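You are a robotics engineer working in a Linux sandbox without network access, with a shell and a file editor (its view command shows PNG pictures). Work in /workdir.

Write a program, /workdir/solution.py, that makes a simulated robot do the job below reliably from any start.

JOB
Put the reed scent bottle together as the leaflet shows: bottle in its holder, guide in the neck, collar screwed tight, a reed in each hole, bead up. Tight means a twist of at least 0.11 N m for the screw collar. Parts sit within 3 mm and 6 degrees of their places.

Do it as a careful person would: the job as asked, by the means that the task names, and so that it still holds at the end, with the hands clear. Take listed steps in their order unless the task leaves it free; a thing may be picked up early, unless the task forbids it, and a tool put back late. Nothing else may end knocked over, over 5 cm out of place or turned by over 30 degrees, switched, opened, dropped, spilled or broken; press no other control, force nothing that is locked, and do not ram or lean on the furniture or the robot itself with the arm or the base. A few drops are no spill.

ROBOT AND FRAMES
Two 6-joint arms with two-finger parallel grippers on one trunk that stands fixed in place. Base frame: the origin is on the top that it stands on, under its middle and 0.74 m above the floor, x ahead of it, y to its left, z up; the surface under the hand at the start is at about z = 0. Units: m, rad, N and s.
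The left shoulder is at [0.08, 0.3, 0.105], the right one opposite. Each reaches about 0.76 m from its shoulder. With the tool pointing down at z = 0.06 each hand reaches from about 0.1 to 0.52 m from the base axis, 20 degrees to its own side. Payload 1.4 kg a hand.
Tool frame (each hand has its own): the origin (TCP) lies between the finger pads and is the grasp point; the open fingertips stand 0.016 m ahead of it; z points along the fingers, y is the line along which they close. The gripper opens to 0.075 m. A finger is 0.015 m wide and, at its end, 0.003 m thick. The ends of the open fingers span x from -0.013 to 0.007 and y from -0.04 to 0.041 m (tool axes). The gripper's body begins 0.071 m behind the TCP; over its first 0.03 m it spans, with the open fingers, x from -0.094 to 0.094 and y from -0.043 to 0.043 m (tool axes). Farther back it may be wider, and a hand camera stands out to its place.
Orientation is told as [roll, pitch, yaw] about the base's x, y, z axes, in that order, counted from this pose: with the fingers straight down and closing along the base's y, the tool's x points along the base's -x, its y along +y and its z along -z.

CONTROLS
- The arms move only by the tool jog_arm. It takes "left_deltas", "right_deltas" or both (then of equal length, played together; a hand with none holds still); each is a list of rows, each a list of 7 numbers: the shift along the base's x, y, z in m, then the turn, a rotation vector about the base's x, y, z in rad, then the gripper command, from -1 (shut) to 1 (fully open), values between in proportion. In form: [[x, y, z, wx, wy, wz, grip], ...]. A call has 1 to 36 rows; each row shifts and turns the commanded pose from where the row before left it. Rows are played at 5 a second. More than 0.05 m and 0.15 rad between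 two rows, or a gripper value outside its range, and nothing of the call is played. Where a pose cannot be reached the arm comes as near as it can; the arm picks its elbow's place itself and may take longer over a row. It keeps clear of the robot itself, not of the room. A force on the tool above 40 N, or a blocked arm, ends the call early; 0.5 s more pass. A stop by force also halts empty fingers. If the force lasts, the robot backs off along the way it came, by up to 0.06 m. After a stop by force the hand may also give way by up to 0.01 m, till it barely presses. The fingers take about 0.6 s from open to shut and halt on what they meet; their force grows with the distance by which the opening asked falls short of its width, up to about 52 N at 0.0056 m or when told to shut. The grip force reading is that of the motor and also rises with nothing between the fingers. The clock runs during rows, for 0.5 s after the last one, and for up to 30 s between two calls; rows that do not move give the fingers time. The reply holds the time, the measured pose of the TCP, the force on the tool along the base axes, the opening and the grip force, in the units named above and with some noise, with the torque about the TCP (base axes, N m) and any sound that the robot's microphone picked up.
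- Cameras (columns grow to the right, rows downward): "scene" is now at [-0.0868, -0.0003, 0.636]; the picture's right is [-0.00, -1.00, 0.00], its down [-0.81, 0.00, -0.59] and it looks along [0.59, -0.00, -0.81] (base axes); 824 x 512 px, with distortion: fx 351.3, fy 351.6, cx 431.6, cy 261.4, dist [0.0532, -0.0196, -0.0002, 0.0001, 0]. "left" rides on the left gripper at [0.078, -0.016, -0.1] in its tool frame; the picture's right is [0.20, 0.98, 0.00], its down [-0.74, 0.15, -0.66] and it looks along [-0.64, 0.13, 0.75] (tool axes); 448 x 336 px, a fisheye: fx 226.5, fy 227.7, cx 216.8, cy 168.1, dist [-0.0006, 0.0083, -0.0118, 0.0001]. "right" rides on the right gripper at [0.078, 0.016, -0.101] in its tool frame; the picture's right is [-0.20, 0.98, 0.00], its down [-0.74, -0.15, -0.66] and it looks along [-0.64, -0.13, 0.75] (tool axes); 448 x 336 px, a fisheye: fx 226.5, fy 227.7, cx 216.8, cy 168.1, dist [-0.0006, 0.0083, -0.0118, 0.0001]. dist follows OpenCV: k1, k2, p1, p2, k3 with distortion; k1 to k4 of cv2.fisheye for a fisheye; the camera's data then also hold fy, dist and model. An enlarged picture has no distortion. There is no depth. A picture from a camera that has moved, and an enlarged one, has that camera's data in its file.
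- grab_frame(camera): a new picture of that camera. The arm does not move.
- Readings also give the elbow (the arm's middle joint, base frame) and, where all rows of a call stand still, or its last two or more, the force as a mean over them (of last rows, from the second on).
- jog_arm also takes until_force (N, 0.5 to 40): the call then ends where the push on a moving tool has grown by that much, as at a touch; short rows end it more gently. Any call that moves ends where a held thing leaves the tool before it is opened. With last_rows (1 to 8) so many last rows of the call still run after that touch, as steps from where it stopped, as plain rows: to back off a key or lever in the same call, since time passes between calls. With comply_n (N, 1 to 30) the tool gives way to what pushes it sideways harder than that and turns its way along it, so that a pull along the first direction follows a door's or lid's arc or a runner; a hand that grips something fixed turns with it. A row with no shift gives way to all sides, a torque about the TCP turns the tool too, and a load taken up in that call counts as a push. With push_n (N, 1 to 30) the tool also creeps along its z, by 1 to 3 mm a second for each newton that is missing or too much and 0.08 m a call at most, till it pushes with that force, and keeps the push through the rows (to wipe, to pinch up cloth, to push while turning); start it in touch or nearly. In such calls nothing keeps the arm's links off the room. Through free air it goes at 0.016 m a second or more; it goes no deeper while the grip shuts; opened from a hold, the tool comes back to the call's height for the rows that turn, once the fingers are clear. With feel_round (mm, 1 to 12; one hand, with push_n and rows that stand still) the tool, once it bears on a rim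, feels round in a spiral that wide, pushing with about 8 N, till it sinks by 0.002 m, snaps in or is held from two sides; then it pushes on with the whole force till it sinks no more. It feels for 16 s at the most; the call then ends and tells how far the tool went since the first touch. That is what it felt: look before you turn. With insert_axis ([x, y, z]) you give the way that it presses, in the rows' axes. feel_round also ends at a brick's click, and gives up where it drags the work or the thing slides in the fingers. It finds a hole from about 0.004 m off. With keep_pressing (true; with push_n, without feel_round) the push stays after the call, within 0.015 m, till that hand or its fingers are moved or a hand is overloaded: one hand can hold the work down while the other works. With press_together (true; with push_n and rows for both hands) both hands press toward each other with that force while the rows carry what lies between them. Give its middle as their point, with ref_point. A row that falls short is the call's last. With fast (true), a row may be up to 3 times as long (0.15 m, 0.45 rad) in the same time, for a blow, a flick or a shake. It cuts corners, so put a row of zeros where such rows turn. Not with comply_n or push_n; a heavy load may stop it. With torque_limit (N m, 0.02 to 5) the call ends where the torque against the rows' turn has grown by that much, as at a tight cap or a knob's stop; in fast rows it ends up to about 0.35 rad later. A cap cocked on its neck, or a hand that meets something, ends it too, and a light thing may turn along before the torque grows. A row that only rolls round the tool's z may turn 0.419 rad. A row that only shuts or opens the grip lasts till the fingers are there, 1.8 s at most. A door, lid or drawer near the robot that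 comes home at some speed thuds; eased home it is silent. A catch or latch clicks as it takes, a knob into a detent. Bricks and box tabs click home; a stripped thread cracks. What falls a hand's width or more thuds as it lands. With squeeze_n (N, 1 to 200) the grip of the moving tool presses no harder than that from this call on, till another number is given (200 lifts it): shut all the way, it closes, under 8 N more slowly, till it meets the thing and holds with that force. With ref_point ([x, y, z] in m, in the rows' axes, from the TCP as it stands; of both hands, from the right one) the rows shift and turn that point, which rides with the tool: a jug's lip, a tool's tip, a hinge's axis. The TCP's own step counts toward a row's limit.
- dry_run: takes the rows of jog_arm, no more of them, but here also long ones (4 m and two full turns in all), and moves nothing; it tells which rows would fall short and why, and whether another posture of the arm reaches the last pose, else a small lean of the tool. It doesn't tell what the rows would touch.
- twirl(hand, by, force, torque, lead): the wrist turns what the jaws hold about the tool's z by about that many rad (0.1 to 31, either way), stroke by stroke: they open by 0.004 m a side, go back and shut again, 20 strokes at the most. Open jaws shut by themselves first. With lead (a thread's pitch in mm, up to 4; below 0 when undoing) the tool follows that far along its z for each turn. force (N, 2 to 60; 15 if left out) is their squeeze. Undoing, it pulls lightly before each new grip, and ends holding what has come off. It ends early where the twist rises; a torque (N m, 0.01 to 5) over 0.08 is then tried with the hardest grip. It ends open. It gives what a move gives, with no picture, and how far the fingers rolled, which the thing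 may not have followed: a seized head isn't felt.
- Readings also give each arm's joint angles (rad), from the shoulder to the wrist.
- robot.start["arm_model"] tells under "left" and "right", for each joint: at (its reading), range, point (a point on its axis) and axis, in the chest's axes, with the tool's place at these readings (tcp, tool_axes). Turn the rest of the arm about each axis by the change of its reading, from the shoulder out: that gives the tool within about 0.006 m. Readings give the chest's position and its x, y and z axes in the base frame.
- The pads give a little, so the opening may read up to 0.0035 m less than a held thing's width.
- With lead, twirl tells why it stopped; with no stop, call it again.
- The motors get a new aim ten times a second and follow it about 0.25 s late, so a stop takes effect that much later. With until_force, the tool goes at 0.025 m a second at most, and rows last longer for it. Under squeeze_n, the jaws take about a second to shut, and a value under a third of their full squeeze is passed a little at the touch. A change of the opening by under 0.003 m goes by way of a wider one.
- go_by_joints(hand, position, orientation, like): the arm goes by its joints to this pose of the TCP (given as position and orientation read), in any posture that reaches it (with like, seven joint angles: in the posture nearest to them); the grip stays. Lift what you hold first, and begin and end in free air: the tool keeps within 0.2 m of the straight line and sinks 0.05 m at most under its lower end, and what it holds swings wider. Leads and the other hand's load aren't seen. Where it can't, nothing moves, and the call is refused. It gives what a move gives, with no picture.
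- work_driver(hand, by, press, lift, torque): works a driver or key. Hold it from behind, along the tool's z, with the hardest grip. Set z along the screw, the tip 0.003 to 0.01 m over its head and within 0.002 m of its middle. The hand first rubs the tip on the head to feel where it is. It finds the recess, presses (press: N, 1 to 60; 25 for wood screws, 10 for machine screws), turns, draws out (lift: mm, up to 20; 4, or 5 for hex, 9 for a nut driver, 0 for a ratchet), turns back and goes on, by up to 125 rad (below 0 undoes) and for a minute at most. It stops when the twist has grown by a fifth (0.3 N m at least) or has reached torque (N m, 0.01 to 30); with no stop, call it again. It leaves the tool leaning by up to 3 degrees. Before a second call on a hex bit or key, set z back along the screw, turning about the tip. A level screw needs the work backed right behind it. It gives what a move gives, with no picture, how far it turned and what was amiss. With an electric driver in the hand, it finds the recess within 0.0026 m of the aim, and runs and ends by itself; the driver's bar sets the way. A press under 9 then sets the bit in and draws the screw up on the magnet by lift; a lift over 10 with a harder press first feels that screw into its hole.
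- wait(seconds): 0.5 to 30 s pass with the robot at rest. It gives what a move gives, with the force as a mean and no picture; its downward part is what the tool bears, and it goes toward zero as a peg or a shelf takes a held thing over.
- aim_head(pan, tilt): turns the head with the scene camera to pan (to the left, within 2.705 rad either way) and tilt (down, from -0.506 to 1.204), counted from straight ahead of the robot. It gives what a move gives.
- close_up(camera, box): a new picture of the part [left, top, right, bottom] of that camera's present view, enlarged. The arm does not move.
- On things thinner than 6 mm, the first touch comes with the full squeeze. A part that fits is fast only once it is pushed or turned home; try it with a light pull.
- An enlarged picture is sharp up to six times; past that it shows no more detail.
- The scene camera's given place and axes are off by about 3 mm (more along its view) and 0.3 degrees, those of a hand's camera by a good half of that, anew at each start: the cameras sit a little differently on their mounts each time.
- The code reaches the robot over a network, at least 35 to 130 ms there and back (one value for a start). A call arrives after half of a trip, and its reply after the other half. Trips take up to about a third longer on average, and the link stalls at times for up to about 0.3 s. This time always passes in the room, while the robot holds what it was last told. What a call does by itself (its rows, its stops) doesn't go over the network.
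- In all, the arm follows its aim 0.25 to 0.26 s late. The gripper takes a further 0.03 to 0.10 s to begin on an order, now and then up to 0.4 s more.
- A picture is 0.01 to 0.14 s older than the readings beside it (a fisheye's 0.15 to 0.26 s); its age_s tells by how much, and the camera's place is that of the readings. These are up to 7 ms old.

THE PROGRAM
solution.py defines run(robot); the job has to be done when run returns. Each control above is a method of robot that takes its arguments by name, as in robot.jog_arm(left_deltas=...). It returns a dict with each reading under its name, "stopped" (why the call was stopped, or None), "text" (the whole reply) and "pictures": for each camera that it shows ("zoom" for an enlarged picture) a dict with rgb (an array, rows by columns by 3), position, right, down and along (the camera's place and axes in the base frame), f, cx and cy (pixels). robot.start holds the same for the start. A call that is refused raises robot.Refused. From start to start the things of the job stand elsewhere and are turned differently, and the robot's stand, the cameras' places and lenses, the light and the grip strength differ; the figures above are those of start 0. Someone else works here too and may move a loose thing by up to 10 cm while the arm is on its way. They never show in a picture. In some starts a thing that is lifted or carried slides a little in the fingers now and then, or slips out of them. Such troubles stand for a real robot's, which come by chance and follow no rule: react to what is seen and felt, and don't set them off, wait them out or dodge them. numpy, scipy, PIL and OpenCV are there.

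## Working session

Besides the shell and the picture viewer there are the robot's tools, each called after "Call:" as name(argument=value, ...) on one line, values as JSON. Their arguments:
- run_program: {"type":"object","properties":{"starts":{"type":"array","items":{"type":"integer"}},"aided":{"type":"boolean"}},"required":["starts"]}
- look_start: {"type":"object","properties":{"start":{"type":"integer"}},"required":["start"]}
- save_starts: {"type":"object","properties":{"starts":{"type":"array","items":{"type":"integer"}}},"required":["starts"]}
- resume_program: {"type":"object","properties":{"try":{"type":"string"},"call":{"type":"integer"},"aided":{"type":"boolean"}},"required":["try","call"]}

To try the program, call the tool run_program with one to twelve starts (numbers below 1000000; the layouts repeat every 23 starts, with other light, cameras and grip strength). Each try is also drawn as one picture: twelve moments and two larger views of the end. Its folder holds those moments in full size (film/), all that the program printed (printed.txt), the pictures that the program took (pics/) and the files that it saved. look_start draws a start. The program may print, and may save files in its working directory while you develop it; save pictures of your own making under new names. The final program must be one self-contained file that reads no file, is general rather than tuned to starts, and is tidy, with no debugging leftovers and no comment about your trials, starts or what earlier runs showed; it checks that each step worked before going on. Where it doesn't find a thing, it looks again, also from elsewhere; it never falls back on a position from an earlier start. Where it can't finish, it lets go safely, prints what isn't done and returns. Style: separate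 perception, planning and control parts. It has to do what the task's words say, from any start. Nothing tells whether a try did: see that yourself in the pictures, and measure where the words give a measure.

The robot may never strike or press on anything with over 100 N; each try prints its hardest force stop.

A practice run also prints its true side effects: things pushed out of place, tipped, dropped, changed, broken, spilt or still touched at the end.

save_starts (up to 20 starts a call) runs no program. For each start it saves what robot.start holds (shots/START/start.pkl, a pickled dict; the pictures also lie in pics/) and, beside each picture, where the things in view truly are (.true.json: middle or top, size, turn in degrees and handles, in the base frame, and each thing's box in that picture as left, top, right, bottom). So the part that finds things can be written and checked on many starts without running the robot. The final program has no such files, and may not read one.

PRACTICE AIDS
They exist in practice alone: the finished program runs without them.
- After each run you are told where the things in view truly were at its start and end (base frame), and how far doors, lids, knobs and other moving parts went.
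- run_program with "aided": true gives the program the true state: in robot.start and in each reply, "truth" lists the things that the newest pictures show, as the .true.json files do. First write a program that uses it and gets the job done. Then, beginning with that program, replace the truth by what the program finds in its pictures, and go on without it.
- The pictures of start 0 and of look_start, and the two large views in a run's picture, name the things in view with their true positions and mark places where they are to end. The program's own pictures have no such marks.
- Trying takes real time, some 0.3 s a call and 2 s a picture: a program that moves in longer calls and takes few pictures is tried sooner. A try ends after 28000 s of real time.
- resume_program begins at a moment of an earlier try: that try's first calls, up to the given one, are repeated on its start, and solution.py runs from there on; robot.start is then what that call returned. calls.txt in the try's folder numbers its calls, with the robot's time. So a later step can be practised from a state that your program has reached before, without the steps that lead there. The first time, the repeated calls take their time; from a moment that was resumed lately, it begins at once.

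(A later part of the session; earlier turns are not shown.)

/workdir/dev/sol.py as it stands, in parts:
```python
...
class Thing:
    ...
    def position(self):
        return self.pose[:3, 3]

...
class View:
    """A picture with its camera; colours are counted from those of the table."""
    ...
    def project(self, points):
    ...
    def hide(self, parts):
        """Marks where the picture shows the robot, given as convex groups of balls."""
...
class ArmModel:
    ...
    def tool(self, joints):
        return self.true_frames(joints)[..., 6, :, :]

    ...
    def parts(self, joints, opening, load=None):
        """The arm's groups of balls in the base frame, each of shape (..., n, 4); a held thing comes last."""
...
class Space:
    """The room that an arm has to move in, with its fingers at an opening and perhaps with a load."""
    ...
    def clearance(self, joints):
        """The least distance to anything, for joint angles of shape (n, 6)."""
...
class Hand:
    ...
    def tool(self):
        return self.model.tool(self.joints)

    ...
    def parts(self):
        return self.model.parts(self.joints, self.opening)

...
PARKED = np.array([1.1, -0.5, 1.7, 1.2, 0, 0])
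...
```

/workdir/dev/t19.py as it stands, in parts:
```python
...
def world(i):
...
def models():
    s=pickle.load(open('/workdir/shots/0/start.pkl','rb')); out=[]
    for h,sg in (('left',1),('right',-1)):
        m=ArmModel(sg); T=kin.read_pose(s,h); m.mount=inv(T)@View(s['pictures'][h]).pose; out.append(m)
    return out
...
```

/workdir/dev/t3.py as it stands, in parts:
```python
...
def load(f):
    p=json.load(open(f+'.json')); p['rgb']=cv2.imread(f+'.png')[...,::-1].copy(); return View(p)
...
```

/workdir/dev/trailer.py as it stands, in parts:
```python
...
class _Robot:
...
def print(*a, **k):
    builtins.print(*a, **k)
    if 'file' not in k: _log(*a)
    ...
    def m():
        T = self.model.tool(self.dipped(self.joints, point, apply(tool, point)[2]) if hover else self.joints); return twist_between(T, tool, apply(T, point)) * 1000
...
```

```bash
cd /workdir; cat dev/build.py dev/trailer.py dev/m1.py dev/m3.py dev/lib.py dev/t19.py dev/mont.py dev/t18.py
```

```text
import glob,sys
src=''.join(open(f).read() for f in sorted(glob.glob('/workdir/src/[a-z]_*.py')))
if sys.argv[1]!='final':
    src+='\n\n'+open(sys.argv[1]).read()+open('/workdir/dev/trailer.py').read()
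open('/workdir/solution.py','w').write(src)
compile(src,'solution.py','exec'); print(len(src.split('\n')),'lines')


# ---- development only ----
import pickle, time, sys, traceback, os
np.set_printoptions(precision=1, suppress=True, linewidth=200)
_S = dict(n=0, calls=0, clock=0.0, truth={}, job=None)
class _Robot:
    def __init__(s, r): s.r = r; s.start = r.start; s.Refused = r.Refused
    def __getattr__(s, name):
        f = getattr(s.r, name)
        def g(**k):
            _S['calls'] += 1
            t = time.time(); r = f(**k); _S['wall'] = _S.get('wall', 0) + time.time() - t
            _S['clock'] = r.get('clock', _S['clock']); _S['last'] = r
            if 'truth' in r: _S['truth'] = r['truth']
            snd = [l for l in r.get('text', '').split('\n') if 'sound' in l.lower() or 'hear' in l.lower()]
            if r.get('stopped') or snd: _log(name, 'STOPPED', r.get('stopped'), snd)
            return r
        return g
def _log(*a):
    with open('log.txt', 'a') as f: print('[%d %.0fs]' % (_S['calls'], _S['clock']), *a, file=f)
import builtins
def print(*a, **k):
    builtins.print(*a, **k)
    if 'file' not in k: _log(*a)
def _overlay(v, edges, scale=1.0):
    im = np.ascontiguousarray((255 * (v.rgb[..., ::-1] / 255.) ** .8).astype(np.uint8))
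    if scale != 1: im = cv2.resize(im, None, fx=scale, fy=scale, interpolation=cv2.INTER_CUBIC)
    if len(edges.points):
        for p, ok in zip(v.project(edges.points), matches(v, edges)):
            cv2.circle(im, tuple(np.int32(((p + .5) * scale - .5) * 16)), 16, (0, 255, 0) if ok else (0, 0, 255), -1, cv2.LINE_AA, 4)
    return im
_fit_things = fit_things
def fit_things(views, things, prior, others=(), search=True):
    fit = _fit_things(views, things, prior, others, search)
    caller = sys._getframe(1).f_code.co_name
    if caller in ('<listcomp>', 'fit_any_yaw') and not np.all(views[0].dist == 0): return fit
    _S['n'] += 1; os.makedirs('dbg', exist_ok=True); name = 'dbg/%03d_%s_%s' % (_S['n'], things[0].shape.name, caller.strip('<>'))
    moved = [Thing(t.shape, fit.moved(t.pose)) for t in things]
    for k, v in enumerate(views): cv2.imwrite(name + '_%d.jpg' % k, _overlay(v, edges_in_view(v, moved, others), 1.0 if v.size[0] > 500 else 1.3))
    light = [dict(rgb=v.rgb, pose=v.pose, focal=v.focal, centre=v.centre, dist=v.dist, fisheye=v.fisheye, table=v.table, hidden=np.packbits(v.hidden)) for v in views]
    pickle.dump((light, [(t.shape.name, t.pose) for t in things], prior, [(t.shape.name, t.pose) for t in others]), open(name + '.pkl', 'wb'))
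    _log('  fit', name[4:], 'q %.2f n %d' % (fit.quality, fit.found), fit.twist * 1000, 'sd', np.sqrt(np.diag(fit.covariance)) * 1000)
    return fit
_line_up = Hand.line_up
def _line_up2(self, tool, point, tolerance, hover=0.0, **k):
    def m():
        T = self.model.tool(self.dipped(self.joints, point, apply(tool, point)[2]) if hover else self.joints); return twist_between(T, tool, apply(T, point)) * 1000
    c = _S['calls']; m0 = m(); r = _line_up(self, tool, point, tolerance, hover, **k)
    _log('  line_up', _S['calls'] - c, 'calls', m0, '->', m()); return r
Hand.line_up = _line_up2
_drive = Hand._drive
def _drive2(self, postures, touching=False, rest=2):
    q0 = self.joints; _drive(self, postures, touching, rest)
    with open('moves.txt', 'a') as f: print(_S['calls'], self.side, int(touching), len(postures), 'want', (postures[-1] - q0) * 1000, 'miss', (postures[-1] - self.joints) * 1000, 'bias', self.bias * 1000, 'fr', self.friction * 1000, 'F', _S['last'][self.side + '_ft_force'], file=f)
Hand._drive = _drive2
def _trace(cls, name):
    f = getattr(cls, name)
    def g(self, *a, **k):
        _log(name, *[getattr(getattr(x, 'shape', None), 'name', getattr(x, 'side', '')) for x in a]); return f(self, *a, **k)
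    setattr(cls, name, g)
for _n in TRACED: _trace(Job, _n)
_grip = Hand.grip
def _grip2(self, force): _grip(self, force); _log('  grip width %.1f force %s' % (self.opening * 1000, _S['last'][self.side + '_gripper_force']))
Hand.grip = _grip2
def checkpoint(job, name):
    robot = job.robot; holders = [job, job.head] + job.hands + [h.camera for h in job.hands]
    for o in holders: o.robot = None
    import copyreg, io
    class P(pickle.Pickler):
        def persistent_id(s, o):
            if isinstance(o, type) and globals().get(o.__name__) is o and o.__module__ == __name__: return o.__name__
            if isinstance(o, (Shape, Part)):
                for k, v in globals().items():
                    if v is o: return k
    P(open('state_%s.pkl' % name, 'wb')).dump(job)
    for o in holders: o.robot = robot
    _log('CHECKPOINT', name)
def restore(path, robot):
    class U(pickle.Unpickler):
        def persistent_load(s, k): return globals()[k]
    job = U(open(path, 'rb')).load()
    for o in [job, job.head] + job.hands + [h.camera for h in job.hands]: o.robot = robot
    return job
def run(robot):
    t0 = time.time(); robot = _Robot(robot)
    try: MAIN(robot)
    except Exception: traceback.print_exc(file=sys.stdout)
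    _log('end; wall %.0f s, of it in calls %.0f s' % (time.time() - t0, _S.get('wall', 0)))
TRACED=['first_survey','calibrate','pick','put','park']
def MAIN(robot):
    job=Job(robot)
    for hand in job.hands: job.rise_from_start(hand)
    job.first_survey()
    for n,t in job.things.items(): _log(n,t.position*1000,'%.1f'%np.degrees(t.yaw))
    _log('head',job.head.correction[:3,3]*1000)
    for part in PARTS:
        job.fit_part(part)
        for h in job.hands: _log(h.side,h.model.errors*1000,'friction',h.friction*1000)
        checkpoint(job,part.shape.name)
TRACED=[]
def collar(robot):
    robot.close_up(camera='scene',box=[480,220,640,340]); T=_S['truth']; T=T.get('things') if isinstance(T,dict) else T
    return [(t['name'][-6:],t['centre'],t['yaw']) if 'collar' in t['name'] else t['yaw'] for t in T if t['name'][-6:] in('collar','holder','bottle')]
def MAIN(robot):
    job=restore('/workdir/runs/015_start1/state_ready.pkl',robot)
    hand=job.hands[1]; holder=job.things['holder']; centre=hand.tool[:3,3]*[1,1,0]+[.0002,.0006,0]
    out=azimuth(holder.position-hand.model.base); z=.113; yaw=out
    def at(yaw,z): return pose(centre+z*Z,rot(yaw*Z)@DOWN)
    def turn(to,dz,speed,touch):
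        nonlocal yaw,z
        n=2+int(abs(to-yaw)/.1); way=[hand.model.joints_for(at(a,b)) for a,b in zip(np.linspace(yaw,to,n)[1:],np.linspace(z,z+dz,n)[1:])]
        hand.follow(way,speed,touch); yaw,z=to,z+dz
        return (way[-1]-hand.joints)*1000,(hand.tool[:3,3]-at(yaw,z)[:3,3])*1000
    def wrench():
        r=_S['last']; return r['right_ft_force'],r['right_wrist_torque'],r['right_gripper_force'],r['right_grip_width']
    for k in range(4):
        hand.open_to(.066); print('back',*turn(out+1.45,0,.25,False)); hand.grip(10)
        for j in range(2): print(' turn',*turn(yaw-1.45,-.0007,.2,True),*wrench())
        print(collar(robot))
    for F in (2,4,6,9,13,20,32,50):
        hand.open_to(.066); turn(out+.5,0,.25,False); hand.grip(F)
        for j in range(2): print(F,' turn',*turn(yaw-.4,0,.1,True),*wrench())
        print(collar(robot))
    hand.open_to(.066)
import glob, sys, pickle, json, time
import numpy as np
np.set_printoptions(precision=2,suppress=True,linewidth=200)
sys.path.insert(0,'/workdir/dev')
from mont import mont
open('/workdir/dev/sol.py','w').write(''.join(open(f).read() for f in sorted(glob.glob('/workdir/src/[a-z]_*.py'))))
from sol import *
import sol
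NAMES={'bottle holder':HOLDER,'diffuser bottle':BOTTLE,'reed guide':GUIDE,'screw collar':COLLAR,'reed rack':RACK}
STARTS=list(range(27))+[28,29,31]
def truth_of(i):
    th={}
    for j in (i,i%23,i%23+23):
      for c in ('scene','left','right'):
        try:
            for x in json.load(open(f'/workdir/shots/{j}/pics/000_{c}.true.json'))['things']: th.setdefault(x['name'],x)
        except FileNotFoundError: pass
    return th
def true_thing(t): return Thing(NAMES[t['name']],upright(np.array(t['centre'])*[1,1,0],np.radians(t['yaw']+(36 if t['name']=='reed guide' else 0))))
def overlay(v,edges=None,scale=1,im=None,gamma=.7):
    if im is None: im=cv2.resize(np.ascontiguousarray((255*(v.rgb[...,::-1]/255.)**gamma).astype(np.uint8)),None,fx=scale,fy=scale,interpolation=cv2.INTER_CUBIC)
    if edges is not None and len(edges.points):
        n,o,s=nearest_edges(v,edges,2.0,True)
        for p,oo,ss in zip(v.project(edges.points),o,s):
            cv2.circle(im,tuple(np.int32(((p+.5)*scale-.5)*16)),13,(0,255,0) if ss>.035 and abs(oo)<.7 else (0,0,255),-1,cv2.LINE_AA,4)
    return im
SH={s.name:s for s in (HOLDER,BOTTLE,GUIDE,COLLAR,RACK,REED,LEAFLET)}
def view_of(d):
    P=d['pose']; pic=dict(rgb=d['rgb'],position=P[:3,3],right=P[:3,0],down=P[:3,1],along=P[:3,2],f=d['focal'][0],fy=d['focal'][1],cx=d['centre'][0]+.5,cy=d['centre'][1]+.5,dist=d.get('dist',np.zeros(5)),model='fisheye' if d.get('fisheye') else None)
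    v=View(pic,d.get('table'))
    if 'hidden' in d: v.hidden=np.unpackbits(d['hidden'])[:v.hidden.size].reshape(v.hidden.shape)
    return v
def load_fit(f):
    vs,th,prior,others=pickle.load(open(f,'rb'))
    return [view_of(d) for d in vs],[Thing(SH[n],T) for n,T in th],prior,[Thing(SH[n],T) for n,T in others]
from lib import *
import kin
def world(i):
    th=truth_of(i); things={sh.name:true_thing(th[n]) for n,sh in NAMES.items() if n in th}
    things.setdefault('holder',Thing(HOLDER,upright([.3,-.18,0])))
    if 'leaflet' in th:
        L=th['leaflet']; yaw=np.radians(L['yaw']+90); R=rot(yaw*Z)@rot(LEAFLET_LEAN*Y)
        things['leaflet']=Thing(LEAFLET,pose(np.array(L['centre'])*[1,1,0]-.089*heading(yaw),R))
    else: things['leaflet']=find_leaflet(View(pickle.load(open(f'/workdir/shots/{i}/start.pkl','rb'))['pictures']['scene'])) or Thing(LEAFLET,pose([.6,0,0],rot(.52*Y)))
    reeds=[Thing(REED,upright(apply(things['rack'].pose,[(k-2)*REED_PITCH,0,RACK_FLOOR]))) for k in range(5)]
    return things,reeds
def models():
    s=pickle.load(open('/workdir/shots/0/start.pkl','rb')); out=[]
    for h,sg in (('left',1),('right',-1)):
        m=ArmModel(sg); T=kin.read_pose(s,h); m.mount=inv(T)@View(s['pictures'][h]).pose; out.append(m)
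    return out
def reed_grip(tilt): return pose(BEAD_MIDDLE*Z,rot(-tilt*Y)@DOWN)@pose([0,0,-.010])
if __name__=='__main__':
  M=models()
  for i in range(23):
    things,reeds=world(i); H=things['holder'].position; out=[]
    fixed=[things[n] for n in('holder','rack','leaflet')]
    for m,o in ((M[1],M[0]),(M[0],M[1])):
        other=o.parts(PARKED*[o.sign,1,1,1,1,1],.075); line=''
        for tilt in np.arange(.6,1.6,.15):
            G=reed_grip(tilt); sp=Space(m,fixed,other,.026); yaws=azimuth(H-m.base)+np.arange(-1.5,1.6,.25)
            put=min(sp.cost([upright(H+z*Z,y)@G for z in(.13,.037)],.004)[0] for y in yaws)
            n=0
            if put<9:
              left=list(reeds)
              while left:
                best=None
                for r in left:
                    sp=Space(m,fixed+[x for x in left if x is not r],other,.026); yaws=azimuth(r.position-m.base)+np.arange(-1.5,1.6,.25)
                    if any(sp.cost([upright(r.position+z*Z,y)@G for z in(0,.06)],.004)[0]<9 for y in sorted(yaws,key=lambda y:abs(y-yaws[6]))): best=r; break
                if best is None: break
                left=[x for x in left if x is not best]; n+=1
            line+=' -' if put>9 else ' %d'%n
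        out.append(line)
    print('%2d'%i,'holder',H[:2],'rack',things['rack'].position[:2],'%4.0f'%np.degrees(things['rack'].yaw),' R',out[0],' L',out[1],flush=True)
import sys, cv2, numpy as np
def mont(files,out,cols=2,scale=1.0):
    ims=[cv2.imread(f) if isinstance(f,str) else f for f in files]
    ims=[cv2.resize(i,None,fx=scale,fy=scale,interpolation=cv2.INTER_AREA if scale<1 else cv2.INTER_CUBIC) for i in ims]
    h=max(i.shape[0] for i in ims); w=max(i.shape[1] for i in ims)
    rows=(len(ims)+cols-1)//cols
    M=np.zeros((rows*h,cols*w,3),np.uint8)
    for k,i in enumerate(ims):
        M[k//cols*h:k//cols*h+i.shape[0],k%cols*w:k%cols*w+i.shape[1]]=i
    cv2.imwrite(out,M)
if __name__=='__main__':
    mont(sys.argv[4:],sys.argv[1],int(sys.argv[2]),float(sys.argv[3]))
from lib import *
ims=[]
for f in sorted(glob.glob(sys.argv[1])):
    vs,th,prior,o=load_fit(f); fit=fit_things(vs,th,prior,o); P=fit.moved(th[0].pose)
    print(f[20:],'q %.2f n %d'%(fit.quality,fit.found),fit.twist*1000)
    ims.append(overlay(vs[0],edges_in_view(vs[0],[Thing(t.shape,fit.moved(t.pose)) for t in th],o),1.5))
mont(ims,'/tmp/m.png',3,1)
```

```bash
cd /workdir; cat > dev/t21.py <<'EOF'
from t19 import *
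M=models(); m=M[1]
s=pickle.load(open('/workdir/shots/0/start.pkl','rb'))
pts=np.array([[x,y,z] for x in np.arange(.04,.5,.015) for y in np.arange(-.46,0,.015) for z in (0.02,) if np.hypot(x-.06,y+.3)>.1])
v=View(s['pictures']['scene'])
other=M[0].parts(PARKED,.075)
sp=Space(m,[],other,.075)
res=[]
for q in itertools.product((.7,.9,1.1,1.3,1.57,1.9,2.2),(-.5,-.3,-.1,.1),(1.0,1.3,1.6,1.9),(1.2,1.45)):
    q=np.array([-q[0],q[1],q[2],q[3],0,0]); v.hidden[:]=0; v.hide(m.parts(q,.075))
    px=np.int32(v.project(pts).round()); ok=(px[:,0]>=0)&(px[:,0]<824)&(px[:,1]<512)&(px[:,1]>=0)
    h=v.hidden[px[ok,1],px[ok,0]].mean(); T=m.tool(q)
    res.append((h,q,T[:3,3],sp.clearance(q[None])[0]))
    if np.allclose(q,PARKED*[-1,1,1,1,1,1]): print('now',res[-1])
for r in sorted(res,key=lambda r:r[0]):
    if r[3]>.05 and r[2][2]>.22 and r[0]<.12: print('%.3f'%r[0],r[1],r[2],'%.3f'%r[3])
for i in range(23):
    th,_=world(i); print(i,th['rack'].position[:2],end='; ')
EOF
cd dev && python3 t21.py | head -60
```

```text
0.049 [-0.7 -0.5  1.   1.2  0.   0. ] [ 0.21 -0.42  0.51] 0.097
0.049 [-0.7  -0.5   1.    1.45  0.    0.  ] [ 0.19 -0.41  0.45] 0.097
0.049 [-0.7 -0.5  1.3  1.2  0.   0. ] [ 0.23 -0.45  0.41] 0.109
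0.049 [-0.7  -0.5   1.3   1.45  0.    0.  ] [ 0.2  -0.42  0.37] 0.109
0.052 [-0.7 -0.5  1.6  1.2  0.   0. ] [ 0.24 -0.45  0.31] 0.108
0.052 [-0.7  -0.5   1.6   1.45  0.    0.  ] [ 0.2  -0.42  0.28] 0.075
0.054 [-1.3  -0.1   1.    1.45  0.    0.  ] [ 0.14 -0.58  0.37] 0.055
0.054 [-1.57 -0.1   1.    1.45  0.    0.  ] [ 0.06 -0.59  0.37] 0.056
0.055 [-1.1  -0.1   1.    1.45  0.    0.  ] [ 0.19 -0.56  0.37] 0.068
0.055 [-1.1  -0.1   1.3   1.45  0.    0.  ] [ 0.18 -0.54  0.28] 0.057
0.055 [-1.9  -0.1   1.    1.45  0.    0.  ] [-0.03 -0.57  0.37] 0.058
0.055 [-2.2 -0.1  1.   1.2  0.   0. ] [-0.14 -0.57  0.41] 0.053
0.055 [-2.2  -0.1   1.    1.45  0.    0.  ] [-0.11 -0.53  0.37] 0.085
0.055 [-2.2  -0.1   1.3   1.45  0.    0.  ] [-0.1  -0.52  0.28] 0.076
0.056 [-0.7 -0.3  1.   1.2  0.   0. ] [ 0.26 -0.47  0.46] 0.113
0.056 [-0.7  -0.3   1.    1.45  0.    0.  ] [ 0.24 -0.45  0.41] 0.113
0.056 [-0.7 -0.3  1.3  1.2  0.   0. ] [ 0.28 -0.48  0.36] 0.113
0.056 [-0.7  -0.3   1.3   1.45  0.    0.  ] [ 0.24 -0.45  0.33] 0.110
0.056 [-0.7 -0.3  1.6  1.2  0.   0. ] [ 0.27 -0.47  0.26] 0.108
0.056 [-0.7  -0.3   1.6   1.45  0.    0.  ] [ 0.22 -0.44  0.24] 0.075
0.056 [-0.7 -0.1  1.   1.2  0.   0. ] [ 0.32 -0.51  0.41] 0.104
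0.056 [-0.7  -0.1   1.    1.45  0.    0.  ] [ 0.28 -0.49  0.37] 0.115
0.056 [-0.7 -0.1  1.3  1.2  0.   0. ] [ 0.31 -0.51  0.31] 0.095
0.056 [-0.7  -0.1   1.3   1.45  0.    0.  ] [ 0.27 -0.48  0.28] 0.110
0.056 [-0.9 -0.1  1.   1.2  0.   0. ] [ 0.27 -0.56  0.41] 0.061
0.056 [-0.9  -0.1   1.    1.45  0.    0.  ] [ 0.24 -0.53  0.37] 0.091
0.056 [-0.9 -0.1  1.3  1.2  0.   0. ] [ 0.27 -0.56  0.31] 0.055
0.056 [-0.9  -0.1   1.3   1.45  0.    0.  ] [ 0.23 -0.52  0.28] 0.082
0.059 [-0.9 -0.3  1.   1.2  0.   0. ] [ 0.23 -0.51  0.46] 0.113
0.059 [-0.9  -0.3   1.    1.45  0.    0.  ] [ 0.2  -0.48  0.41] 0.113
0.059 [-0.9 -0.3  1.3  1.2  0.   0. ] [ 0.24 -0.52  0.36] 0.100
0.059 [-0.9  -0.3   1.3   1.45  0.    0.  ] [ 0.21 -0.48  0.33] 0.110
0.059 [-0.9 -0.3  1.6  1.2  0.   0. ] [ 0.23 -0.51  0.26] 0.095
0.059 [-0.9  -0.3   1.6   1.45  0.    0.  ] [ 0.19 -0.47  0.24] 0.075
0.060 [-0.7  0.1  1.   1.2  0.   0. ] [ 0.36 -0.55  0.34] 0.064
0.060 [-0.7   0.1   1.    1.45  0.    0.  ] [ 0.32 -0.52  0.31] 0.084
0.060 [-0.7  0.1  1.3  1.2  0.   0. ] [ 0.34 -0.53  0.24] 0.063
0.060 [-0.7   0.1   1.3   1.45  0.    0.  ] [ 0.29 -0.5   0.23] 0.088
0.067 [-1.1 -0.3  1.   1.2  0.   0. ] [ 0.18 -0.54  0.46] 0.089
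0.067 [-1.1  -0.3   1.    1.45  0.    0.  ] [ 0.16 -0.51  0.41] 0.113
0.067 [-1.1 -0.3  1.3  1.2  0.   0. ] [ 0.19 -0.55  0.36] 0.074
0.067 [-1.1  -0.3   1.3   1.45  0.    0.  ] [ 0.17 -0.51  0.33] 0.107
0.067 [-1.1 -0.3  1.6  1.2  0.   0. ] [ 0.18 -0.54  0.26] 0.072
0.067 [-1.1  -0.3   1.6   1.45  0.    0.  ] [ 0.16 -0.49  0.24] 0.075
0.068 [-0.9 -0.5  1.   1.2  0.   0. ] [ 0.18 -0.45  0.51] 0.077
0.068 [-0.9  -0.5   1.    1.45  0.    0.  ] [ 0.16 -0.43  0.45] 0.077
0.070 [-0.9 -0.5  1.3  1.2  0.   0. ] [ 0.2  -0.48  0.41] 0.095
0.070 [-0.9  -0.5   1.3   1.45  0.    0.  ] [ 0.18 -0.45  0.37] 0.095
0.072 [-0.9 -0.5  1.6  1.2  0.   0. ] [ 0.21 -0.48  0.31] 0.100
0.072 [-0.9  -0.5   1.6   1.45  0.    0.  ] [ 0.17 -0.44  0.28] 0.075
0.075 [-1.3 -0.3  1.   1.2  0.   0. ] [ 0.13 -0.56  0.46] 0.076
0.075 [-1.3  -0.3   1.    1.45  0.    0.  ] [ 0.12 -0.52  0.41] 0.111
0.075 [-1.3 -0.3  1.3  1.2  0.   0. ] [ 0.14 -0.57  0.36] 0.060
0.075 [-1.3  -0.3   1.3   1.45  0.    0.  ] [ 0.12 -0.53  0.33] 0.098
0.075 [-1.3 -0.3  1.6  1.2  0.   0. ] [ 0.13 -0.56  0.26] 0.060
0.075 [-1.3  -0.3   1.6   1.45  0.    0.  ] [ 0.12 -0.51  0.24] 0.075
0.092 [-1.57 -0.3   1.    1.2   0.    0.  ] [ 0.06 -0.57  0.46] 0.076
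0.092 [-1.57 -0.3   1.    1.45  0.    0.  ] [ 0.06 -0.53  0.41] 0.112
0.092 [-1.57 -0.3   1.3   1.2   0.    0.  ] [ 0.06 -0.58  0.36] 0.059
0.092 [-1.57 -0.3   1.3   1.45  0.    0.  ] [ 0.06 -0.54  0.33] 0.102
```

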